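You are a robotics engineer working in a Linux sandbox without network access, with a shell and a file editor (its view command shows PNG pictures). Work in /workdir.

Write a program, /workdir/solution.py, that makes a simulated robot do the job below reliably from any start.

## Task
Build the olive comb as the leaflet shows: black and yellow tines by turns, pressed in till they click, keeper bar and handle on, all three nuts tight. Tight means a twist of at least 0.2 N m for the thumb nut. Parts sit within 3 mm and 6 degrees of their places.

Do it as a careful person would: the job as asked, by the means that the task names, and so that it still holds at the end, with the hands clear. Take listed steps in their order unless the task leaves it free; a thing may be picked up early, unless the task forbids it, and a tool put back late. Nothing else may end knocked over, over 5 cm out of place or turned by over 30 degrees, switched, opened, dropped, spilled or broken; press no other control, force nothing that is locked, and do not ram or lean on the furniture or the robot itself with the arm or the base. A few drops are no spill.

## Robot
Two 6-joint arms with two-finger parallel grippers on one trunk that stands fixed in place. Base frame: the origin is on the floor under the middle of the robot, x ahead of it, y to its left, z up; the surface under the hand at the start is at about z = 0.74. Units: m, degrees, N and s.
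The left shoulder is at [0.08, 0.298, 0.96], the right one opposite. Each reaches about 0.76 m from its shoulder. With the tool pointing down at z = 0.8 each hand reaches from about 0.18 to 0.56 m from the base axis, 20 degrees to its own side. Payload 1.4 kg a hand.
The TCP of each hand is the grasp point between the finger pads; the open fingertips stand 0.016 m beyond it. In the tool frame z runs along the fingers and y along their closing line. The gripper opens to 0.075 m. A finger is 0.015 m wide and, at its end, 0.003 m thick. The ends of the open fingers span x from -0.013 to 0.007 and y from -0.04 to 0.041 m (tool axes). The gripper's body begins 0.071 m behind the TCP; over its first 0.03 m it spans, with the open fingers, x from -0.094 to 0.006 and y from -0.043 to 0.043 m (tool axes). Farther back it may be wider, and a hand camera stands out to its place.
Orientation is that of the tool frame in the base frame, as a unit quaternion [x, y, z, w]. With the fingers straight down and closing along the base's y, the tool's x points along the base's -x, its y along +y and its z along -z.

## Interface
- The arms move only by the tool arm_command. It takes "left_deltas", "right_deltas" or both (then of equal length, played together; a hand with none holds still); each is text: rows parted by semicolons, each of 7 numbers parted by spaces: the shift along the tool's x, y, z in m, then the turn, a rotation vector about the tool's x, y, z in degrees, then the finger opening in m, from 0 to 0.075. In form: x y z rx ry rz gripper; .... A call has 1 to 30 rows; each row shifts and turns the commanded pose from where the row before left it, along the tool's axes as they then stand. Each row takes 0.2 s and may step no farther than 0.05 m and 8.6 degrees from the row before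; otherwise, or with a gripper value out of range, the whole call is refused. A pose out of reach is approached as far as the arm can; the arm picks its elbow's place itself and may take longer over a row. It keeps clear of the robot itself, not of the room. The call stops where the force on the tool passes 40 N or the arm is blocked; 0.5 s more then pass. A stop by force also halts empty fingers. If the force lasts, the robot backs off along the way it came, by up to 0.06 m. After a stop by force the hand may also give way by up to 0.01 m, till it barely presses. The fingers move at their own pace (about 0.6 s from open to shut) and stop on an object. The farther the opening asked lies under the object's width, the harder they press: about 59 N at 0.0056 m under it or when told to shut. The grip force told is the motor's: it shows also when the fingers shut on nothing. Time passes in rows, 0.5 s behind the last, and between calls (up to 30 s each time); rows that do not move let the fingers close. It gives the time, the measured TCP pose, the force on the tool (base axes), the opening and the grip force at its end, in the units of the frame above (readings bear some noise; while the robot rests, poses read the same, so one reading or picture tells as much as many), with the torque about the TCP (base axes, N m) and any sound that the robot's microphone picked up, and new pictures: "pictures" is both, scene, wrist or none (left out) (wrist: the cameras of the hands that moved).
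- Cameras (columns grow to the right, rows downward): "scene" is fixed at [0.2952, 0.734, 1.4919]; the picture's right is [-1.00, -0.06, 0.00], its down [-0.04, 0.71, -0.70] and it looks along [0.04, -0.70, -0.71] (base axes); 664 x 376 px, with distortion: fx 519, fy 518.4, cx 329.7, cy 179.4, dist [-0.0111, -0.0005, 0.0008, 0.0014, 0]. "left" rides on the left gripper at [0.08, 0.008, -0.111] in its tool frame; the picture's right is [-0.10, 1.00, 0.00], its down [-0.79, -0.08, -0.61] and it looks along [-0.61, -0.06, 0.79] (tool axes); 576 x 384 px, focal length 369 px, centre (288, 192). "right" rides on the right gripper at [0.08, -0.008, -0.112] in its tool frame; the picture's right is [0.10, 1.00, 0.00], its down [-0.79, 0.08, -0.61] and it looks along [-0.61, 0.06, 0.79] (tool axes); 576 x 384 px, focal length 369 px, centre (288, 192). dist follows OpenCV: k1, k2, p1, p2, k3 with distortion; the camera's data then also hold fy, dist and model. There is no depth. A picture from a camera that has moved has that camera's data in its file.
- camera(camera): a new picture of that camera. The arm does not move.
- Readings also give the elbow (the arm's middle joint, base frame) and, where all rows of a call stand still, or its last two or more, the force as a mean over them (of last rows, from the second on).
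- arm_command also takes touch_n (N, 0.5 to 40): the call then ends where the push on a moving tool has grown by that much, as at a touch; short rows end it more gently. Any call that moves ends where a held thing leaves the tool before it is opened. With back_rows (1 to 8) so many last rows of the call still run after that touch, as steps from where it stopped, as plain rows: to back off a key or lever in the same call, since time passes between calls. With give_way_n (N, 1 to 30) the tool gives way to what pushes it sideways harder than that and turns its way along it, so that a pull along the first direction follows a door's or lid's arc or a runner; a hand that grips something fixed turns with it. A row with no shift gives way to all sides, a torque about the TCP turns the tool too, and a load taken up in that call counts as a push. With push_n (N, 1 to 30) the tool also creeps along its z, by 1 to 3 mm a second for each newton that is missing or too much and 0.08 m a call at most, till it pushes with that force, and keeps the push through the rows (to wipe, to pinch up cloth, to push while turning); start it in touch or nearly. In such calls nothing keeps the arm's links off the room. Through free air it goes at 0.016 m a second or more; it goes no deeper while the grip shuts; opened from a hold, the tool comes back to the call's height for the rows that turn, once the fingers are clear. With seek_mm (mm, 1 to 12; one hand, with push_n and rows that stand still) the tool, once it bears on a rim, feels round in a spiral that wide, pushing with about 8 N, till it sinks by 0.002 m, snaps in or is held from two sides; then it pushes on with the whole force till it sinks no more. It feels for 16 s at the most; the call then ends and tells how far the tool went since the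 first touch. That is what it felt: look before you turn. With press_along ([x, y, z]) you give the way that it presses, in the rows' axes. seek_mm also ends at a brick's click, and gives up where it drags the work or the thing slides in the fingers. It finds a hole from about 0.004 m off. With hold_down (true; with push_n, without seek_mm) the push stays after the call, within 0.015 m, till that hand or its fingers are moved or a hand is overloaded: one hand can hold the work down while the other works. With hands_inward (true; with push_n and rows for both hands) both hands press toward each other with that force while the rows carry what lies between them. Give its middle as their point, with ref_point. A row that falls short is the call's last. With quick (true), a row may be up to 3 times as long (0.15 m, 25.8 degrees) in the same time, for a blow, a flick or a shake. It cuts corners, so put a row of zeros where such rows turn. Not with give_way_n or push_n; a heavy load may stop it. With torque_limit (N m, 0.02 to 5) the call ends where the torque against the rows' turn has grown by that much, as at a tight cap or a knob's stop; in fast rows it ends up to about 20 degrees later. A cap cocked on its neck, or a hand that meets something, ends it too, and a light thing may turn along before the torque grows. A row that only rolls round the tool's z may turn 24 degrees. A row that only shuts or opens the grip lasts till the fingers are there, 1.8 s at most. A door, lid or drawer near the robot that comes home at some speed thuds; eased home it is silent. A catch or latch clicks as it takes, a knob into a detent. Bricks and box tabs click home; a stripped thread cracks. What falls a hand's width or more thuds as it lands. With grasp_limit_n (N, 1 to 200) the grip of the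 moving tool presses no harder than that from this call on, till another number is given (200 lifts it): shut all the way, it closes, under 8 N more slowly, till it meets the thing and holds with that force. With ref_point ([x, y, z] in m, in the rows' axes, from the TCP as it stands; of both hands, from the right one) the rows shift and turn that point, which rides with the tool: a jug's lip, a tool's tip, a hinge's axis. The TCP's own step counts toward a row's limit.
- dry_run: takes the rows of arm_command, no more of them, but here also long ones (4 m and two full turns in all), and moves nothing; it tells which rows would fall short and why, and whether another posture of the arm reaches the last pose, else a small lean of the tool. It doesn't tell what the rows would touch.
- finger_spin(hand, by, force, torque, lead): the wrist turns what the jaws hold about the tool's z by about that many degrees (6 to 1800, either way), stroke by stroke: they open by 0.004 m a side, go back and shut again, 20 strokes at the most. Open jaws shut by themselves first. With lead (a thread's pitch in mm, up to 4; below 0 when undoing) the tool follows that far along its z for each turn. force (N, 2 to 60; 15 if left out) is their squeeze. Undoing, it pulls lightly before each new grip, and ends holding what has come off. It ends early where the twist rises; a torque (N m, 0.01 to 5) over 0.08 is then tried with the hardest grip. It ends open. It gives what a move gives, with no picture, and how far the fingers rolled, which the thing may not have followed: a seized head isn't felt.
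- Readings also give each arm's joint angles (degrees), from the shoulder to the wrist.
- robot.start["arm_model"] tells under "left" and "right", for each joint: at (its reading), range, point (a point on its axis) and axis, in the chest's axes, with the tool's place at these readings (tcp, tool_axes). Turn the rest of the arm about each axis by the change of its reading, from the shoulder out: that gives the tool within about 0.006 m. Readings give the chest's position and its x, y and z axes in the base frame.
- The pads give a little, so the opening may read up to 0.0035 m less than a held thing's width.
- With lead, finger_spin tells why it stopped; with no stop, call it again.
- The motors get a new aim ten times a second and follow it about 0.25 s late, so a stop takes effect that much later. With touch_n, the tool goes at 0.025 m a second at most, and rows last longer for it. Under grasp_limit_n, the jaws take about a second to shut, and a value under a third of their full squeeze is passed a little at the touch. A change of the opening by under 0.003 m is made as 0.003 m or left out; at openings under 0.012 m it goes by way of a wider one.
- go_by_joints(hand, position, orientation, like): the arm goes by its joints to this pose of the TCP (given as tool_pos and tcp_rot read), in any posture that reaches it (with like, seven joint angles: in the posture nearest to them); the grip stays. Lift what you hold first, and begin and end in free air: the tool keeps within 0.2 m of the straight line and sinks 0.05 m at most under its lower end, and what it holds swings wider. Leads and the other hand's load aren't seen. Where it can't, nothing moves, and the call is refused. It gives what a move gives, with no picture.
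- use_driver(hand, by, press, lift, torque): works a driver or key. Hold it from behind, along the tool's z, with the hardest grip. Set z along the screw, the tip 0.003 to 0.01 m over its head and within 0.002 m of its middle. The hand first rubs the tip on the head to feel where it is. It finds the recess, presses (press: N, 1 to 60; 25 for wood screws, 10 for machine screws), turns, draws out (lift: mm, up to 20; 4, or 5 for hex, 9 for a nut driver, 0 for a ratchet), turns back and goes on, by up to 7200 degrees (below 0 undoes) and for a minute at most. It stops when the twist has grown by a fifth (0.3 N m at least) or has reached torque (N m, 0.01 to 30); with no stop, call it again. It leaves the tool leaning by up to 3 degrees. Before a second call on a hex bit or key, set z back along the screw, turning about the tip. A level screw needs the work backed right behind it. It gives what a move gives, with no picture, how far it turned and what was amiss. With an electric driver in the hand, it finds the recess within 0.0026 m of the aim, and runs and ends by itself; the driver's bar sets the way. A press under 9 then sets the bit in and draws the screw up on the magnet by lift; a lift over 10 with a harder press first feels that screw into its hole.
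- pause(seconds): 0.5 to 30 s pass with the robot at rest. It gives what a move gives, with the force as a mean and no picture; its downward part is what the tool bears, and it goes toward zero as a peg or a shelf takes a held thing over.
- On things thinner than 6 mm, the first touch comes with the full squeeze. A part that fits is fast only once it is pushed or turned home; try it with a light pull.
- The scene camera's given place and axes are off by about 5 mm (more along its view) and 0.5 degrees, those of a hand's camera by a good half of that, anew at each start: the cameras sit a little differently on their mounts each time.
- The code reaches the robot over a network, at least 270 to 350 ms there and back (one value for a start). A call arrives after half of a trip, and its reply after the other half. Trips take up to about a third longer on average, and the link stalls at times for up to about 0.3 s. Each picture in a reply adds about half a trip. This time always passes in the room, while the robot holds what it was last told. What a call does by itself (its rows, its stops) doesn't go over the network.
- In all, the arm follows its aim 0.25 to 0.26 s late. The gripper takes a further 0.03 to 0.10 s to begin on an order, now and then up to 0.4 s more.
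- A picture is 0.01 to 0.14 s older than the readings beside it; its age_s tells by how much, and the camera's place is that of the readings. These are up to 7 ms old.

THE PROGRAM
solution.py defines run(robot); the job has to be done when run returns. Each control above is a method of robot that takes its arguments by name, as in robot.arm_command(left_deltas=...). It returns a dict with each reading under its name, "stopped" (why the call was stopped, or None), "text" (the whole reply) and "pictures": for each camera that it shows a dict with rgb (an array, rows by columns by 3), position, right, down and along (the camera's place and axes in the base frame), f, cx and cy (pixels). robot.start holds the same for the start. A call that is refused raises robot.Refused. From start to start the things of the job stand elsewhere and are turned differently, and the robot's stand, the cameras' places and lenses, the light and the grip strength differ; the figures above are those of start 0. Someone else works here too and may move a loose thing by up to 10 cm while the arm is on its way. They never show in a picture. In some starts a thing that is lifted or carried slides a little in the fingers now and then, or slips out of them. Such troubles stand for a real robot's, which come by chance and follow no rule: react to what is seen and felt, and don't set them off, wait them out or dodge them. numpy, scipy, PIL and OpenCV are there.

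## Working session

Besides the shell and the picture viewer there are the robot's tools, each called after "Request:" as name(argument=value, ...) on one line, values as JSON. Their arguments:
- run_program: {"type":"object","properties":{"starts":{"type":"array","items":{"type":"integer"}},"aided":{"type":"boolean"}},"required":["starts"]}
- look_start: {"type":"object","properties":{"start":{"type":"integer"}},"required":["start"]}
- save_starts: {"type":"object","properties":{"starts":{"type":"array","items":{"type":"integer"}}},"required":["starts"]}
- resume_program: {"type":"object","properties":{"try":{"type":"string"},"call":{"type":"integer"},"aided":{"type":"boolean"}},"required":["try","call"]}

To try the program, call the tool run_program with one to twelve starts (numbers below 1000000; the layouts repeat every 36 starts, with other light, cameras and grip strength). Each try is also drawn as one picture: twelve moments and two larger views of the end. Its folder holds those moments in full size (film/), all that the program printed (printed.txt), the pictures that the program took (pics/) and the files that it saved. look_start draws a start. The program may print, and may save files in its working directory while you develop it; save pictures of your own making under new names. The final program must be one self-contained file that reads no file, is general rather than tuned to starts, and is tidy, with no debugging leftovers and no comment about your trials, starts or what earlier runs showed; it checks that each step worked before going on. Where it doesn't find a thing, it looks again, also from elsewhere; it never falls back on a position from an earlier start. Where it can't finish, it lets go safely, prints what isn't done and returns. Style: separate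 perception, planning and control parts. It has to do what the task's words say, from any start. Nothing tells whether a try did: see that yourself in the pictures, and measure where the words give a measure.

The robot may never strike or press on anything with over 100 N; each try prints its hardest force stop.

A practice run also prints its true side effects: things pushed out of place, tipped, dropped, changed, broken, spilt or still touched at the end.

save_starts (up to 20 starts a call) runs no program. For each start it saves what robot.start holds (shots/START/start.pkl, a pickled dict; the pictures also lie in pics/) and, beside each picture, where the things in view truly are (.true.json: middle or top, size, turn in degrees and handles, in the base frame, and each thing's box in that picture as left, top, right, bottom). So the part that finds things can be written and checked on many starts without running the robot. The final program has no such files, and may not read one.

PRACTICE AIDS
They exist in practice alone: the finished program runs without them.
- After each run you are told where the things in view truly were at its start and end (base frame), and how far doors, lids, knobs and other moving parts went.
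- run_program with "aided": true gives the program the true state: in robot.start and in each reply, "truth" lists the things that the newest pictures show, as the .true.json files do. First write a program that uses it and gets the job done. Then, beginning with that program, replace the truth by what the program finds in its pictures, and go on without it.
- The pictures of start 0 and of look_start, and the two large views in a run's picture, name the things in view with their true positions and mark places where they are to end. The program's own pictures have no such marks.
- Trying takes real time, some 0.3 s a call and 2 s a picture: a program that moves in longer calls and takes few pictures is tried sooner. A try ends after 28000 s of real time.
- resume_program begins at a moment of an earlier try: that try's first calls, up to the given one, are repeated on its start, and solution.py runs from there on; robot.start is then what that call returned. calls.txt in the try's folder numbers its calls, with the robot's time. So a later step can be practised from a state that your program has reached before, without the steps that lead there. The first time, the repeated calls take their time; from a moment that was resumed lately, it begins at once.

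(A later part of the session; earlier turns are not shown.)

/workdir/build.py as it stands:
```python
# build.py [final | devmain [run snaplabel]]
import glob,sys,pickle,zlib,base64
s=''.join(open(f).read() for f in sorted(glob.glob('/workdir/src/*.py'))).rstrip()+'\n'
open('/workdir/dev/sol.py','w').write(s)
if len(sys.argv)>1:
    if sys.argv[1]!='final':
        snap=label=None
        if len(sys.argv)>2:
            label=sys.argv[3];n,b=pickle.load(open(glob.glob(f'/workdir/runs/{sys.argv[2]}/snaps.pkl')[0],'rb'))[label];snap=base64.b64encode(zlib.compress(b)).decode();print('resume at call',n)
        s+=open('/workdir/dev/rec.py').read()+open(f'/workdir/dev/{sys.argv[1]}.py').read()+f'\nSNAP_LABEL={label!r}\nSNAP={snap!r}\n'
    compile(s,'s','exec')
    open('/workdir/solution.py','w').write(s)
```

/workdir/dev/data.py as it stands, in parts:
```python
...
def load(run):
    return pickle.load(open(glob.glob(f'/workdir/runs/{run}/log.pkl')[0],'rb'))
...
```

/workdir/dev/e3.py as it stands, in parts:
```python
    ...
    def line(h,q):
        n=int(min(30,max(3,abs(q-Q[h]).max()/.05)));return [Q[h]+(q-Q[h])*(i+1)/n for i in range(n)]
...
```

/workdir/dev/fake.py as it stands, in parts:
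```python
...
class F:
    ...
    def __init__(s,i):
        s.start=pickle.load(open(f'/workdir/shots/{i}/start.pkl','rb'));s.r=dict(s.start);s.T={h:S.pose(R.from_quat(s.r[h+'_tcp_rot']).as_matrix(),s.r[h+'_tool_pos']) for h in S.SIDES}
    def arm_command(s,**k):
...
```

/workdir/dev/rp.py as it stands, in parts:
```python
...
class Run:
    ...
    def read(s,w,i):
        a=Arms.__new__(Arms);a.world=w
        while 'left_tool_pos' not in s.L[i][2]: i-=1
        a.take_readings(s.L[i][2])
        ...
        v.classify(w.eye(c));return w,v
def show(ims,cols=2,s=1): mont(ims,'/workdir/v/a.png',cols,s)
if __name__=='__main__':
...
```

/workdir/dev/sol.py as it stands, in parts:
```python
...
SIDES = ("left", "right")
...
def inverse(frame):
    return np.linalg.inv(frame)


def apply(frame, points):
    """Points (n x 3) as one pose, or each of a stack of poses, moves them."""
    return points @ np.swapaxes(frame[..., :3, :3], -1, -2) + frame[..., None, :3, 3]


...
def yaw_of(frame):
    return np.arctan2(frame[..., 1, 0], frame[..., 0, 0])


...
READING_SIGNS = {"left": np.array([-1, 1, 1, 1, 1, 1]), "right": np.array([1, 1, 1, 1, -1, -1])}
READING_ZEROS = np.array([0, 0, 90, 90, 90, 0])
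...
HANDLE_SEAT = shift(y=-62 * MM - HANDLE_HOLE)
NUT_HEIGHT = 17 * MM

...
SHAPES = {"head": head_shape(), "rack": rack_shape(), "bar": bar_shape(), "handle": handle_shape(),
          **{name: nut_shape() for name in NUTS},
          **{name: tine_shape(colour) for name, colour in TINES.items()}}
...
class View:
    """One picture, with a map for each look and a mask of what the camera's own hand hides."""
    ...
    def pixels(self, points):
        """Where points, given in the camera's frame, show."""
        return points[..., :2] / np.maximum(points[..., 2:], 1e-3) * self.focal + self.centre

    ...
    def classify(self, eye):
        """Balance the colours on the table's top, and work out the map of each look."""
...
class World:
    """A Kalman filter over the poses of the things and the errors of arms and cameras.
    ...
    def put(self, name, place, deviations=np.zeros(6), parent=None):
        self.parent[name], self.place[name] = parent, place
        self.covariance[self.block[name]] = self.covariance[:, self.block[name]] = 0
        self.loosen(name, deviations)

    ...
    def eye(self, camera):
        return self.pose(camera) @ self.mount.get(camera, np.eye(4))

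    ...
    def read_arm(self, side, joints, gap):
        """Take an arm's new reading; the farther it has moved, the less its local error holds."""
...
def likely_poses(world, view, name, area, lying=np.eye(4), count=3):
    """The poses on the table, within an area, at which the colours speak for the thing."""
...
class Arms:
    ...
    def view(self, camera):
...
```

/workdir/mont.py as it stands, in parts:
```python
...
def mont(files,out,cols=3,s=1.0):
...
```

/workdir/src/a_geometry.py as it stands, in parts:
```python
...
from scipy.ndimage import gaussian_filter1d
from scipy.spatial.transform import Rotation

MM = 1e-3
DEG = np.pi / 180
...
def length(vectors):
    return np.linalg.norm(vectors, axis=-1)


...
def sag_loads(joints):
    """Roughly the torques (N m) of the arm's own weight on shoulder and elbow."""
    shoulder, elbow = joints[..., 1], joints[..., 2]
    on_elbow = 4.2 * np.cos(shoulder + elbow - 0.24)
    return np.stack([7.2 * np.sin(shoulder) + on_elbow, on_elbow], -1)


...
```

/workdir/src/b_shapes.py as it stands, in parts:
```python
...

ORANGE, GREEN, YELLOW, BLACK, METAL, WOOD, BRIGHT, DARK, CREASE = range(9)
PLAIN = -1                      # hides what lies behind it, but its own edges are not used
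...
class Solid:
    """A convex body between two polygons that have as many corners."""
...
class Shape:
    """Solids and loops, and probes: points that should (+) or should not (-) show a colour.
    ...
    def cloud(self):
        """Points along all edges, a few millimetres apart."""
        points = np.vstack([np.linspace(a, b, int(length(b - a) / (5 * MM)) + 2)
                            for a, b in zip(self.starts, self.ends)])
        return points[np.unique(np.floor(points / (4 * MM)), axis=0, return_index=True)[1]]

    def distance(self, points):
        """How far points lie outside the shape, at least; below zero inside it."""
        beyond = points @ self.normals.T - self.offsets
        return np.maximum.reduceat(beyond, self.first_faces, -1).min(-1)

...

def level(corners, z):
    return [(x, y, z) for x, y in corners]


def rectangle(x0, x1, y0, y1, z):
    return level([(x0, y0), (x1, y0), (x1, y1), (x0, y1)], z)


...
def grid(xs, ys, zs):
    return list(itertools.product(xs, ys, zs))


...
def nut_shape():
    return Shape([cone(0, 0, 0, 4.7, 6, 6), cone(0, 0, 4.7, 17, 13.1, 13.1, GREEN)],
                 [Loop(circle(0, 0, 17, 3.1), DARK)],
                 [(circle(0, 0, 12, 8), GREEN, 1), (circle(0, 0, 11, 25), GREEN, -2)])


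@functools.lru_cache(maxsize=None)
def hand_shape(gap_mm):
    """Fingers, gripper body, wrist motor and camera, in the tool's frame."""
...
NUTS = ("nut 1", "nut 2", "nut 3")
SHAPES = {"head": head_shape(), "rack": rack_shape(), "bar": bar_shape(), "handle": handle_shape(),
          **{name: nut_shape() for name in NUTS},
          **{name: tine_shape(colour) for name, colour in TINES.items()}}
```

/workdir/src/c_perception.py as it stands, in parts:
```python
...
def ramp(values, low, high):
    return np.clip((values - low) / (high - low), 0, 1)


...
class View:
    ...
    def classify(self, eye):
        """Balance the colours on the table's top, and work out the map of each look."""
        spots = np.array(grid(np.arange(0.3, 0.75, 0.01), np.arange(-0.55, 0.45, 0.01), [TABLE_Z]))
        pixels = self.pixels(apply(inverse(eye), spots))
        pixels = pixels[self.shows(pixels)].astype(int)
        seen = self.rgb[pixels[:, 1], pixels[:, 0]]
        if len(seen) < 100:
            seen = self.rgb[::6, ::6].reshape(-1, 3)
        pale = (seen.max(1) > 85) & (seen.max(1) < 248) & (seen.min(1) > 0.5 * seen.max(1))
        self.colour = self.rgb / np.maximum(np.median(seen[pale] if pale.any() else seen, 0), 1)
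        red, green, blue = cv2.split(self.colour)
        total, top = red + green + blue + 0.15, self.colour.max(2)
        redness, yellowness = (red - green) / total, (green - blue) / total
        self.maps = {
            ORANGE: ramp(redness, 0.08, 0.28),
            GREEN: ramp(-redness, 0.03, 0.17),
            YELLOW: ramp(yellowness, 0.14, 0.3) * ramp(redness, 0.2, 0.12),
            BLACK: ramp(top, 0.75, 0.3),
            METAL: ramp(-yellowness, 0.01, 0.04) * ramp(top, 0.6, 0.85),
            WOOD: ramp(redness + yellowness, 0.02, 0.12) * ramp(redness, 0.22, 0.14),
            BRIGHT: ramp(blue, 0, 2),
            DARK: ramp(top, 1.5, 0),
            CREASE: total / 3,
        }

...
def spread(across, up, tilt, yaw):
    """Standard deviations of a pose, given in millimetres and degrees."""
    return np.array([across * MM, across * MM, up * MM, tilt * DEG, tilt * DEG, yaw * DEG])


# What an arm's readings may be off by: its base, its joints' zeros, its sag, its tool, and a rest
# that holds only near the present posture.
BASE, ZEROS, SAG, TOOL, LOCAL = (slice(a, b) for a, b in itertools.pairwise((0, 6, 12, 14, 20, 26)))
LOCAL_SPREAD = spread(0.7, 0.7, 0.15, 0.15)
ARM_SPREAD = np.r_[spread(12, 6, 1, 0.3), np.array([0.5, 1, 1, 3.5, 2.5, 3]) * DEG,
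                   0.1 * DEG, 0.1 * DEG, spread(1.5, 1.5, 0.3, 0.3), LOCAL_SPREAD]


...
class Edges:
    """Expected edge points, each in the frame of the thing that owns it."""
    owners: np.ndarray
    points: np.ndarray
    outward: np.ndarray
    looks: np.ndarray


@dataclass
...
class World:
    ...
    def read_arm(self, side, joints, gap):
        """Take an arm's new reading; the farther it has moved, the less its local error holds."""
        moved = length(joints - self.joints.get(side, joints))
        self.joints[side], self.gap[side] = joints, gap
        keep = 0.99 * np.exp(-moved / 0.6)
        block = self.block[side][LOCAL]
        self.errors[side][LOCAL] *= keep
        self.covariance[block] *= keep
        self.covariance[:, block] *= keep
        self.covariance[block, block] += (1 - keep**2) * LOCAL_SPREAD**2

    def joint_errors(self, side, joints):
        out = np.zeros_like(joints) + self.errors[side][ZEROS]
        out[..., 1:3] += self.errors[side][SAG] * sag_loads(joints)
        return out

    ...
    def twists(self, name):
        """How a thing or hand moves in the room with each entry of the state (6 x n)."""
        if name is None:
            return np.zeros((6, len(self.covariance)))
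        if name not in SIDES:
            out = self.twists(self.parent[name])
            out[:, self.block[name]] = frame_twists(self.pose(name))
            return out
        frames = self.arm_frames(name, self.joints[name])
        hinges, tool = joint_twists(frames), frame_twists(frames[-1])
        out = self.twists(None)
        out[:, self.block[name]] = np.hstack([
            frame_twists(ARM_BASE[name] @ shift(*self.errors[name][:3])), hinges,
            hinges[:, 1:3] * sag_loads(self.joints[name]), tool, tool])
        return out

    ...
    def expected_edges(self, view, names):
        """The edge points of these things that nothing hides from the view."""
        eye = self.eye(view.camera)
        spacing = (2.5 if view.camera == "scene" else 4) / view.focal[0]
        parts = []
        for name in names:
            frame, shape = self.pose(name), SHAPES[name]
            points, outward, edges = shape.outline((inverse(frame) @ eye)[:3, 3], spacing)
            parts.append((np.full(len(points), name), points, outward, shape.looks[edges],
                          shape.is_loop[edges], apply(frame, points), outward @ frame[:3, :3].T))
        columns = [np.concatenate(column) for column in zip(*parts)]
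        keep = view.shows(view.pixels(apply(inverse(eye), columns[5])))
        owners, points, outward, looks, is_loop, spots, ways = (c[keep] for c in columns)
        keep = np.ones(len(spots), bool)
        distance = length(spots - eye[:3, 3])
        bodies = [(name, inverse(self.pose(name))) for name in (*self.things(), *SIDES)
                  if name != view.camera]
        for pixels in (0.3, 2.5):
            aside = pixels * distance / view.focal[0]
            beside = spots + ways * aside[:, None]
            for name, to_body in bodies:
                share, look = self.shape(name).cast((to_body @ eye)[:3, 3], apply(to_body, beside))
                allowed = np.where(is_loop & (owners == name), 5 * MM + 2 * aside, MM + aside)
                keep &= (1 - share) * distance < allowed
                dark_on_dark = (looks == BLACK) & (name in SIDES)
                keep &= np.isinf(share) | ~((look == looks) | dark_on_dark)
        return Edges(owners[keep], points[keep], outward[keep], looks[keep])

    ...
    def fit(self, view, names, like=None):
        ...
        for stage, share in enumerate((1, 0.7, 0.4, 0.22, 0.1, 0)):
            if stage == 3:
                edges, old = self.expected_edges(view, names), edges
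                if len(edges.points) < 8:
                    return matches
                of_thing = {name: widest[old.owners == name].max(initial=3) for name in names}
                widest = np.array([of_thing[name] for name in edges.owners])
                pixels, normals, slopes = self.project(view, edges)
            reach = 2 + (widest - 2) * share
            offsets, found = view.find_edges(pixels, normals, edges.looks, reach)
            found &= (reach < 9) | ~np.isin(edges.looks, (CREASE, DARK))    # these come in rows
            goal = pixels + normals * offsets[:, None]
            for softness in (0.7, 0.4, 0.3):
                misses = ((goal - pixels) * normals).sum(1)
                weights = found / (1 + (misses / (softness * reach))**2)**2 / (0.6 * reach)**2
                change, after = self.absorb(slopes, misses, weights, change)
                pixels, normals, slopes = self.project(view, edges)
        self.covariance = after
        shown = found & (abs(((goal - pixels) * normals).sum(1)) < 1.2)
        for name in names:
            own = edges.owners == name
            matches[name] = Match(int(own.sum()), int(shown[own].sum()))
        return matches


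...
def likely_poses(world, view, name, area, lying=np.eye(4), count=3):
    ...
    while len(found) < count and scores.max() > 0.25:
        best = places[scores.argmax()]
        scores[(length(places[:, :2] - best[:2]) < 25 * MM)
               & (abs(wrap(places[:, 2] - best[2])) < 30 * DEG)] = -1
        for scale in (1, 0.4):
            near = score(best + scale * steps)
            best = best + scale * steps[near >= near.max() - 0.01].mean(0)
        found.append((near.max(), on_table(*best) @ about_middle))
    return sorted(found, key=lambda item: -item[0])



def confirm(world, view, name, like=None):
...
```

```bash
cd /workdir && cp -r src src_v0 && python - <<'EOF'
import re
def sub(f,a,b,n=1):
    s=open(f).read(); assert s.count(a)>=1,(f,a); open(f,'w').write(s.replace(a,b) if n==0 else s.replace(a,b,n))
f='src/a_geometry.py'
sub(f,"from scipy.spatial.transform import Rotation","from scipy.spatial import cKDTree\nfrom scipy.spatial.transform import Rotation")
f='src/b_shapes.py'
sub(f,'''        """Points along all edges, a few millimetres apart."""
        points = np.vstack([np.linspace(a, b, int(length(b - a) / (5 * MM)) + 2)
                            for a, b in zip(self.starts, self.ends)])
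        return points[np.unique(np.floor(points / (4 * MM)), axis=0, return_index=True)[1]]
''','''        """Points along all edges and just under all faces, a few millimetres apart."""
        edges = [np.linspace(a, b, int(length(b - a) / (5 * MM)) + 2)
                 for a, b in zip(self.starts, self.ends)]
        lattice = np.array(grid(*(np.arange(high - 0.1 * MM, low, -10 * MM) for low, high
                                  in zip(self.corners.min(0), self.corners.max(0)))))
        skin = lattice[abs(self.distance(lattice) + 4 * MM) < 4 * MM]
        return thinned(np.vstack([self.corners, *edges, skin]), 4 * MM)
''')
sub(f,'''def level(corners, z):''','''def thinned(points, spacing):
    return points[np.unique(np.floor(points / spacing), axis=0, return_index=True)[1]]


def level(corners, z):''')
sub(f,'''@functools.lru_cache(maxsize=None)
def hand_shape''','''def leaflet_shape():
    """A sheet that leans on its stand, known by the three rows of combs that are drawn on it."""
    def strokes(middles):
        return [(x + along, -96.5 + 0.451 * (up - 0.2 * along), 0.892 * (up - 0.2 * along))
                for x, up in middles for along in (-36, -12, 12, 36)]

    drawn = [(0, 216), (133, 216), (-133, 120), (0, 120), (133, 120), (-133, 46), (0, 46)]
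    blank = [(x, up + 24) for x, up in drawn] + [(x, up - 28) for x, up in drawn]
    return Shape([Solid(rectangle(-210, 210, -96.5, 96.5, 0), rectangle(-210, 210, 35, 40, 265),
                        PLAIN)], [],
                 [(strokes([(-133, 216)]), ORANGE, 0.4), (strokes(drawn), REDDISH, 0.6),
                  (strokes(blank), REDDISH, -0.6)])


@functools.lru_cache(maxsize=None)
def hand_shape''')
sub(f,"ORANGE, GREEN, YELLOW, BLACK, METAL, WOOD, BRIGHT, DARK, CREASE = range(9)","ORANGE, GREEN, YELLOW, BLACK, METAL, WOOD, REDDISH, BRIGHT, DARK, CREASE = range(10)")
sub(f,'''          **{name: nut_shape() for name in NUTS},''','''          "leaflet": leaflet_shape(), **{name: nut_shape() for name in NUTS},''')
f='src/c_perception.py'
sub(f,"            BRIGHT: ramp(blue, 0, 2),","            REDDISH: ramp(redness, 0.03, 0.11),\n            BRIGHT: ramp(blue, 0, 2),")
sub(f,'''# What an arm's readings may be off by: its base, its joints' zeros, its sag, its tool, and a rest
# that holds only near the present posture.
BASE, ZEROS, SAG, TOOL, LOCAL = (slice(a, b) for a, b in itertools.pairwise((0, 6, 12, 14, 20, 26)))
LOCAL_SPREAD = spread(0.7, 0.7, 0.15, 0.15)
ARM_SPREAD = np.r_[spread(12, 6, 1, 0.3), np.array([0.5, 1, 1, 3.5, 2.5, 3]) * DEG,
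                   0.1 * DEG, 0.1 * DEG, spread(1.5, 1.5, 0.3, 0.3), LOCAL_SPREAD]
''','''# What an arm's readings may be off by: its base, its joints' zeros, its sag, its tool, a rest that
# holds only near the present posture, and the play in its first joint.
BASE, ZEROS, SAG, TOOL, LOCAL, PLAY = (slice(a, b) for a, b
                                       in itertools.pairwise((0, 6, 12, 14, 20, 26, 27)))
ARM_SPREAD = np.r_[spread(12, 6, 1, 0.3), np.array([0.5, 1, 1, 3.5, 2.5, 3, 0.1, 0.1]) * DEG,
                   spread(1.5, 1.5, 0.3, 0.3), spread(0.7, 0.7, 0.15, 0.15), 0.09 * DEG]
BACKLASH = 0.08 * DEG
''')
sub(f,'''    outward: np.ndarray
    looks: np.ndarray
''','''    outward: np.ndarray
    looks: np.ndarray
    slack: np.ndarray           # pixels by which the true edge may differ from its drawing
''')
sub(f,'''        """Take an arm's new reading; the farther it has moved, the less its local error holds."""
        moved = length(joints - self.joints.get(side, joints))
        self.joints[side], self.gap[side] = joints, gap
        keep = 0.99 * np.exp(-moved / 0.6)
        block = self.block[side][LOCAL]
        self.errors[side][LOCAL] *= keep
        self.covariance[block] *= keep
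        self.covariance[:, block] *= keep
        self.covariance[block, block] += (1 - keep**2) * LOCAL_SPREAD**2
''','''        """Take an arm's new reading; the farther it has moved, the less its local errors hold."""
        moved = joints - self.joints.get(side, joints)
        self.joints[side], self.gap[side] = joints, gap
        self.fade(side, LOCAL, 0.98 * np.exp(-length(moved) / 0.6), 0)
        self.fade(side, PLAY, np.exp(-abs(moved[0]) / (3 * BACKLASH)),
                  -BACKLASH * np.sign(moved[0]))

    def fade(self, side, part, keep, towards):
        block = self.block[side][part]
        self.errors[side][part] = keep * self.errors[side][part] + (1 - keep) * towards
        self.covariance[block] *= keep
        self.covariance[:, block] *= keep
        self.covariance[block, block] += (1 - keep**2) * ARM_SPREAD[part]**2
''')
sub(f,'''        out[..., 1:3] += self.errors[side][SAG] * sag_loads(joints)
''','''        out[..., :1] += self.errors[side][PLAY]
        out[..., 1:3] += self.errors[side][SAG] * sag_loads(joints)
''')
sub(f,"hinges[:, 1:3] * sag_loads(self.joints[name]), tool, tool])","hinges[:, 1:3] * sag_loads(self.joints[name]), tool, tool, hinges[:, :1]])")
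sub(f,'''        return Edges(owners[keep], points[keep], outward[keep], looks[keep])''','''        slack = np.where(looks == GREEN, NUT_LOBES, 0.15 * MM) * view.focal[0] / distance
        return Edges(owners[keep], points[keep], outward[keep], looks[keep], slack[keep])''')
sub(f,'''            reach = 2 + (widest - 2) * share
''','''            reach = 1.8 + 1.5 * edges.slack + (widest - 2) * share
''')
sub(f,"* normals).sum(1)) < 1.2)","* normals).sum(1)) < 1 + edges.slack)")
sub(f,"    return sorted(found, key=lambda item: -item[0])\n\n\n","    return sorted(found, key=lambda item: -item[0])\n\n")
EOF
python build.py; cat dev/t_scene.py; cat mont.py
```

```text
from data import *
from sol import *
import tab,os,time
os.chdir('..')
def true_pose(t):
    a=t['yaw']*DEG;T=on_table(*t['centre'][:2],a)
    return T@shift(y=.035) if t['name']=='comb head' else T
def addrack(w,T):
    w.put('rack',T,JUST_FOUND)
    for c in (BLACK,YELLOW):
        for n,s in zip([n for n in TINES if TINES[n]==c],RACK_SLOTS[c]): w.put(n,s,parent='rack')
def mk(d):
    w=World(d['pictures']['scene'])
    for h in SIDES: w.read_arm(h,(np.delete(d[h+'_joint angles'],2)-READING_ZEROS)*READING_SIGNS[h]*DEG,.075)
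    return w
if __name__=='__main__':
  for i in eval(sys.argv[1]):
    d=pickle.load(open(f'shots/{i}/start.pkl','rb'));w=mk(d);T=tab.truth(i);t0=time.time()
    v=View('scene',d['pictures']['scene']);v.classify(w.eye('scene'));s=f'{i:2d}'
    for name,tn in [('head','comb head'),('rack','long tine'),('bar','keeper bar'),('handle','comb handle'),('nut 1','thumb nut')]:
        w1=w.fork();tt=[true_pose(t) for t in T if t['name']==tn]
        if name=='rack': addrack(w1,np.eye(4));tt=[on_table(*np.mean([t[:2,3] for t in tt],0),yaw_of(tt[0]))@shift(y=-.024)]
        else: w1.put(name,np.eye(4))
        s+=' |'+name[:3]
        for sc,P in likely_poses(w1,v,name,WORK_AREA,count=4 if 'nut' in name else 2)[:4 if 'nut' in name else 1]:
            w2=w1.fork();w2.put(name,P,JUST_FOUND);m=sum(w2.fit(v,w2.family(name)).values(),Match())
            s+=' %.2f %d/%d e%d'%(sc,m.shown,m.expected,min([length(t[:3,3]-w2.pose(name)[:3,3])*1e3 for t in tt]))
    print(s,'%.1fs'%(time.time()-t0))
import sys,cv2,numpy as np,glob,os
def mont(files,out,cols=3,s=1.0):
    ims=[]
    for f in files:
        a=cv2.imread(f) if isinstance(f,str) else f
        a=cv2.resize(a,None,fx=s,fy=s,interpolation=cv2.INTER_CUBIC if s>1 else cv2.INTER_AREA)
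        if isinstance(f,str): cv2.putText(a,os.path.basename(f)[:-4],(3,14),0,.5,(255,0,255),1)
        ims.append(a)
    H=max(a.shape[0] for a in ims);W=max(a.shape[1] for a in ims);cols=min(cols,len(ims))
    g=np.zeros((H*((len(ims)+cols-1)//cols),W*cols,3),np.uint8)
    for i,a in enumerate(ims): g[i//cols*H:i//cols*H+a.shape[0],i%cols*W:i%cols*W+a.shape[1]]=a
    cv2.imwrite(out,g)
if __name__=='__main__':
    d=glob.glob(f'runs/{int(sys.argv[1]):03d}_*')[0]
    fs=[f for n in sys.argv[4:] for f in sorted(glob.glob(f'{d}/pics/{n}*.png'))]
    mont(fs,'v/a.png',int(sys.argv[2]),float(sys.argv[3]))
```

```bash
cd /workdir && export OMP_NUM_THREADS=1 && sed -i 's/^NUT_HEIGHT = 17 \* MM/NUT_LOBES = 0.6 * MM            # by which its rim is not round\nPITCH = 1 * MM/' src/b_shapes.py && python build.py && cat > dev/t_leaf.py <<'EOF'
import sys,pickle,time;sys.path.insert(0,'/workdir');sys.path.insert(0,'/workdir/dev')
from sol import *
from mont import mont
def mk(d):
    w=World(d['pictures']['scene'])
    for h in SIDES: w.read_arm(h,(np.delete(d[h+'_joint angles'],2)-READING_ZEROS)*READING_SIGNS[h]*DEG,.075)
    return w
ims=[];out={}
for i in range(36):
    d=pickle.load(open(f'/workdir/shots/{i}/start.pkl','rb'));w=mk(d)
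    v=View('scene',d['pictures']['scene']);v.classify(w.eye('scene'));w.put('leaflet',np.eye(4));t=time.time()
    L=likely_poses(w,v,'leaflet',((0.45,1.1),(-0.7,0.7)),count=3)
    print(i,' | '.join('%.2f %.3f %.3f %d'%(s,P[0,3],P[1,3],yaw_of(P)/DEG) for s,P in L),'%.1f'%(time.time()-t))
    a=np.clip(v.rgb,0,255).astype(np.uint8)[...,::-1].copy()
    if L:
        out[i]=L[0][1];S=SHAPES['leaflet'];T=inverse(w.eye('scene'))@L[0][1]
        for p,q in zip(v.pixels(apply(T,S.starts)),v.pixels(apply(T,S.ends))): cv2.line(a,tuple(p.astype(int)),tuple(q.astype(int)),(255,0,255),1)
    cv2.putText(a,str(i),(3,22),0,.7,(255,255,0),2);ims.append(a[:340,:330])
mont(ims,'/workdir/v/a.png',9,.55);pickle.dump(out,open('/workdir/dev/leaf.pkl','wb'))
EOF
python dev/t_leaf.py
```

```text
0 0.81 0.781 0.032 -90 | 0.81 0.779 0.052 -94 | 0.69 0.777 0.023 -90 0.2
1 0.73 0.774 -0.049 -87 | 0.58 0.779 -0.025 -87 | 0.46 0.801 0.206 78 0.2
2 0.69 0.807 -0.111 -91 | 0.68 0.808 -0.104 -92 | 0.49 0.324 -0.133 -162 0.2
3 0.73 0.788 -0.002 -85 | 0.66 0.795 0.021 -84 | 0.57 0.782 -0.030 -87 0.2
4 0.78 0.817 0.041 -79 | 0.72 0.818 0.057 -79 | 0.60 0.817 0.009 -79 0.3
5 0.75 0.741 -0.006 -78 | 0.68 0.741 0.015 -78 | 0.47 0.723 0.282 87 0.1
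6 0.69 0.883 -0.025 -90 | 0.66 0.887 -0.009 -89 | 0.50 0.620 -0.119 3 0.2
7 0.65 0.826 -0.026 -90 | 0.57 0.476 0.263 -92 | 0.55 0.482 0.279 -94 0.2
8 0.63 0.890 -0.070 -90 | 0.61 0.896 -0.045 -90 | 0.48 0.553 -0.198 -83 0.2
9 0.70 0.906 -0.004 -87 | 0.66 0.909 0.022 -87 | 0.46 0.602 0.176 90 0.2
10 0.77 0.842 0.058 -87 | 0.72 0.850 0.072 -84 | 0.48 0.599 -0.092 -83 0.2
11 0.65 0.691 0.008 -91 | 0.62 0.699 0.037 -91 | 0.57 0.691 -0.003 -91 0.1
12 0.60 0.890 0.025 -96 | 0.52 0.528 -0.017 -98 | 0.50 0.521 -0.060 -96 0.2
13 0.69 0.748 -0.221 -88 | 0.64 0.761 -0.202 -84 | 0.51 0.752 -0.254 -83 0.1
14 0.68 0.877 -0.107 -78 | 0.65 0.877 -0.075 -77 | 0.54 0.878 -0.137 -77 0.1
15 0.64 0.841 0.088 -85 | 0.48 0.549 0.030 79 | 0.46 0.511 -0.095 96 0.2
16 0.46 0.820 -0.021 -101 | 0.42 0.316 -0.107 166 | 0.42 0.581 -0.157 -12 0.1
17 0.70 0.778 -0.092 -96 | 0.69 0.773 -0.103 -97 | 0.67 0.784 -0.074 -96 0.1
18 0.76 0.883 0.120 -96 | 0.73 0.880 0.099 -94 | 0.57 0.889 0.141 -96 0.1
19 0.65 0.777 -0.130 -93 | 0.62 0.783 -0.107 -93 | 0.62 0.773 -0.142 -93 0.1
20 0.75 0.865 -0.042 -94 | 0.69 0.870 -0.064 -89 | 0.68 0.866 -0.036 -94 0.2
21 0.68 0.807 -0.006 -95 | 0.65 0.807 -0.004 -94 | 0.49 0.557 0.130 72 0.1
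22 0.77 0.823 0.069 -91 | 0.73 0.828 0.085 -91 | 0.71 0.817 0.048 -91 0.2
23 0.77 0.890 0.062 -78 | 0.73 0.895 0.080 -79 | 0.62 0.889 0.051 -78 0.2
24 0.72 0.889 -0.071 -93 | 0.68 0.894 -0.094 -88 | 0.62 0.893 -0.060 -93 0.1
25 0.73 0.748 -0.105 -97 | 0.72 0.746 -0.113 -96 | 0.68 0.758 -0.079 -97 0.1
26 0.70 0.754 0.119 -87 | 0.70 0.745 0.131 -93 | 0.56 0.747 0.098 -87 0.1
27 0.73 0.714 0.102 -93 | 0.67 0.720 0.122 -92 | 0.65 0.713 0.090 -93 0.1
28 0.77 0.751 0.016 -90 | 0.74 0.748 0.002 -91 | 0.52 0.720 0.054 -108 0.2
29 0.72 0.793 0.115 -97 | 0.70 0.799 0.127 -98 | 0.52 0.855 0.131 -66 0.2
30 0.66 0.839 -0.021 -88 | 0.64 0.848 0.005 -86 | 0.47 0.572 -0.245 -78 0.2
31 0.73 0.851 0.030 -96 | 0.69 0.843 0.019 -97 | 0.67 0.858 0.045 -96 0.1
32 0.69 0.923 0.069 -96 | 0.63 0.926 0.077 -97 | 0.51 0.689 0.066 -78 0.2
33 0.77 0.840 0.012 -95 | 0.75 0.844 -0.004 -90 | 0.58 0.490 0.217 -92 0.2
34 0.81 0.794 0.121 -91 | 0.80 0.800 0.105 -85 | 0.54 0.470 0.187 -81 0.2
35 0.78 0.787 0.173 -87 | 0.76 0.790 0.196 -87 | 0.61 0.782 0.147 -87 0.7
```

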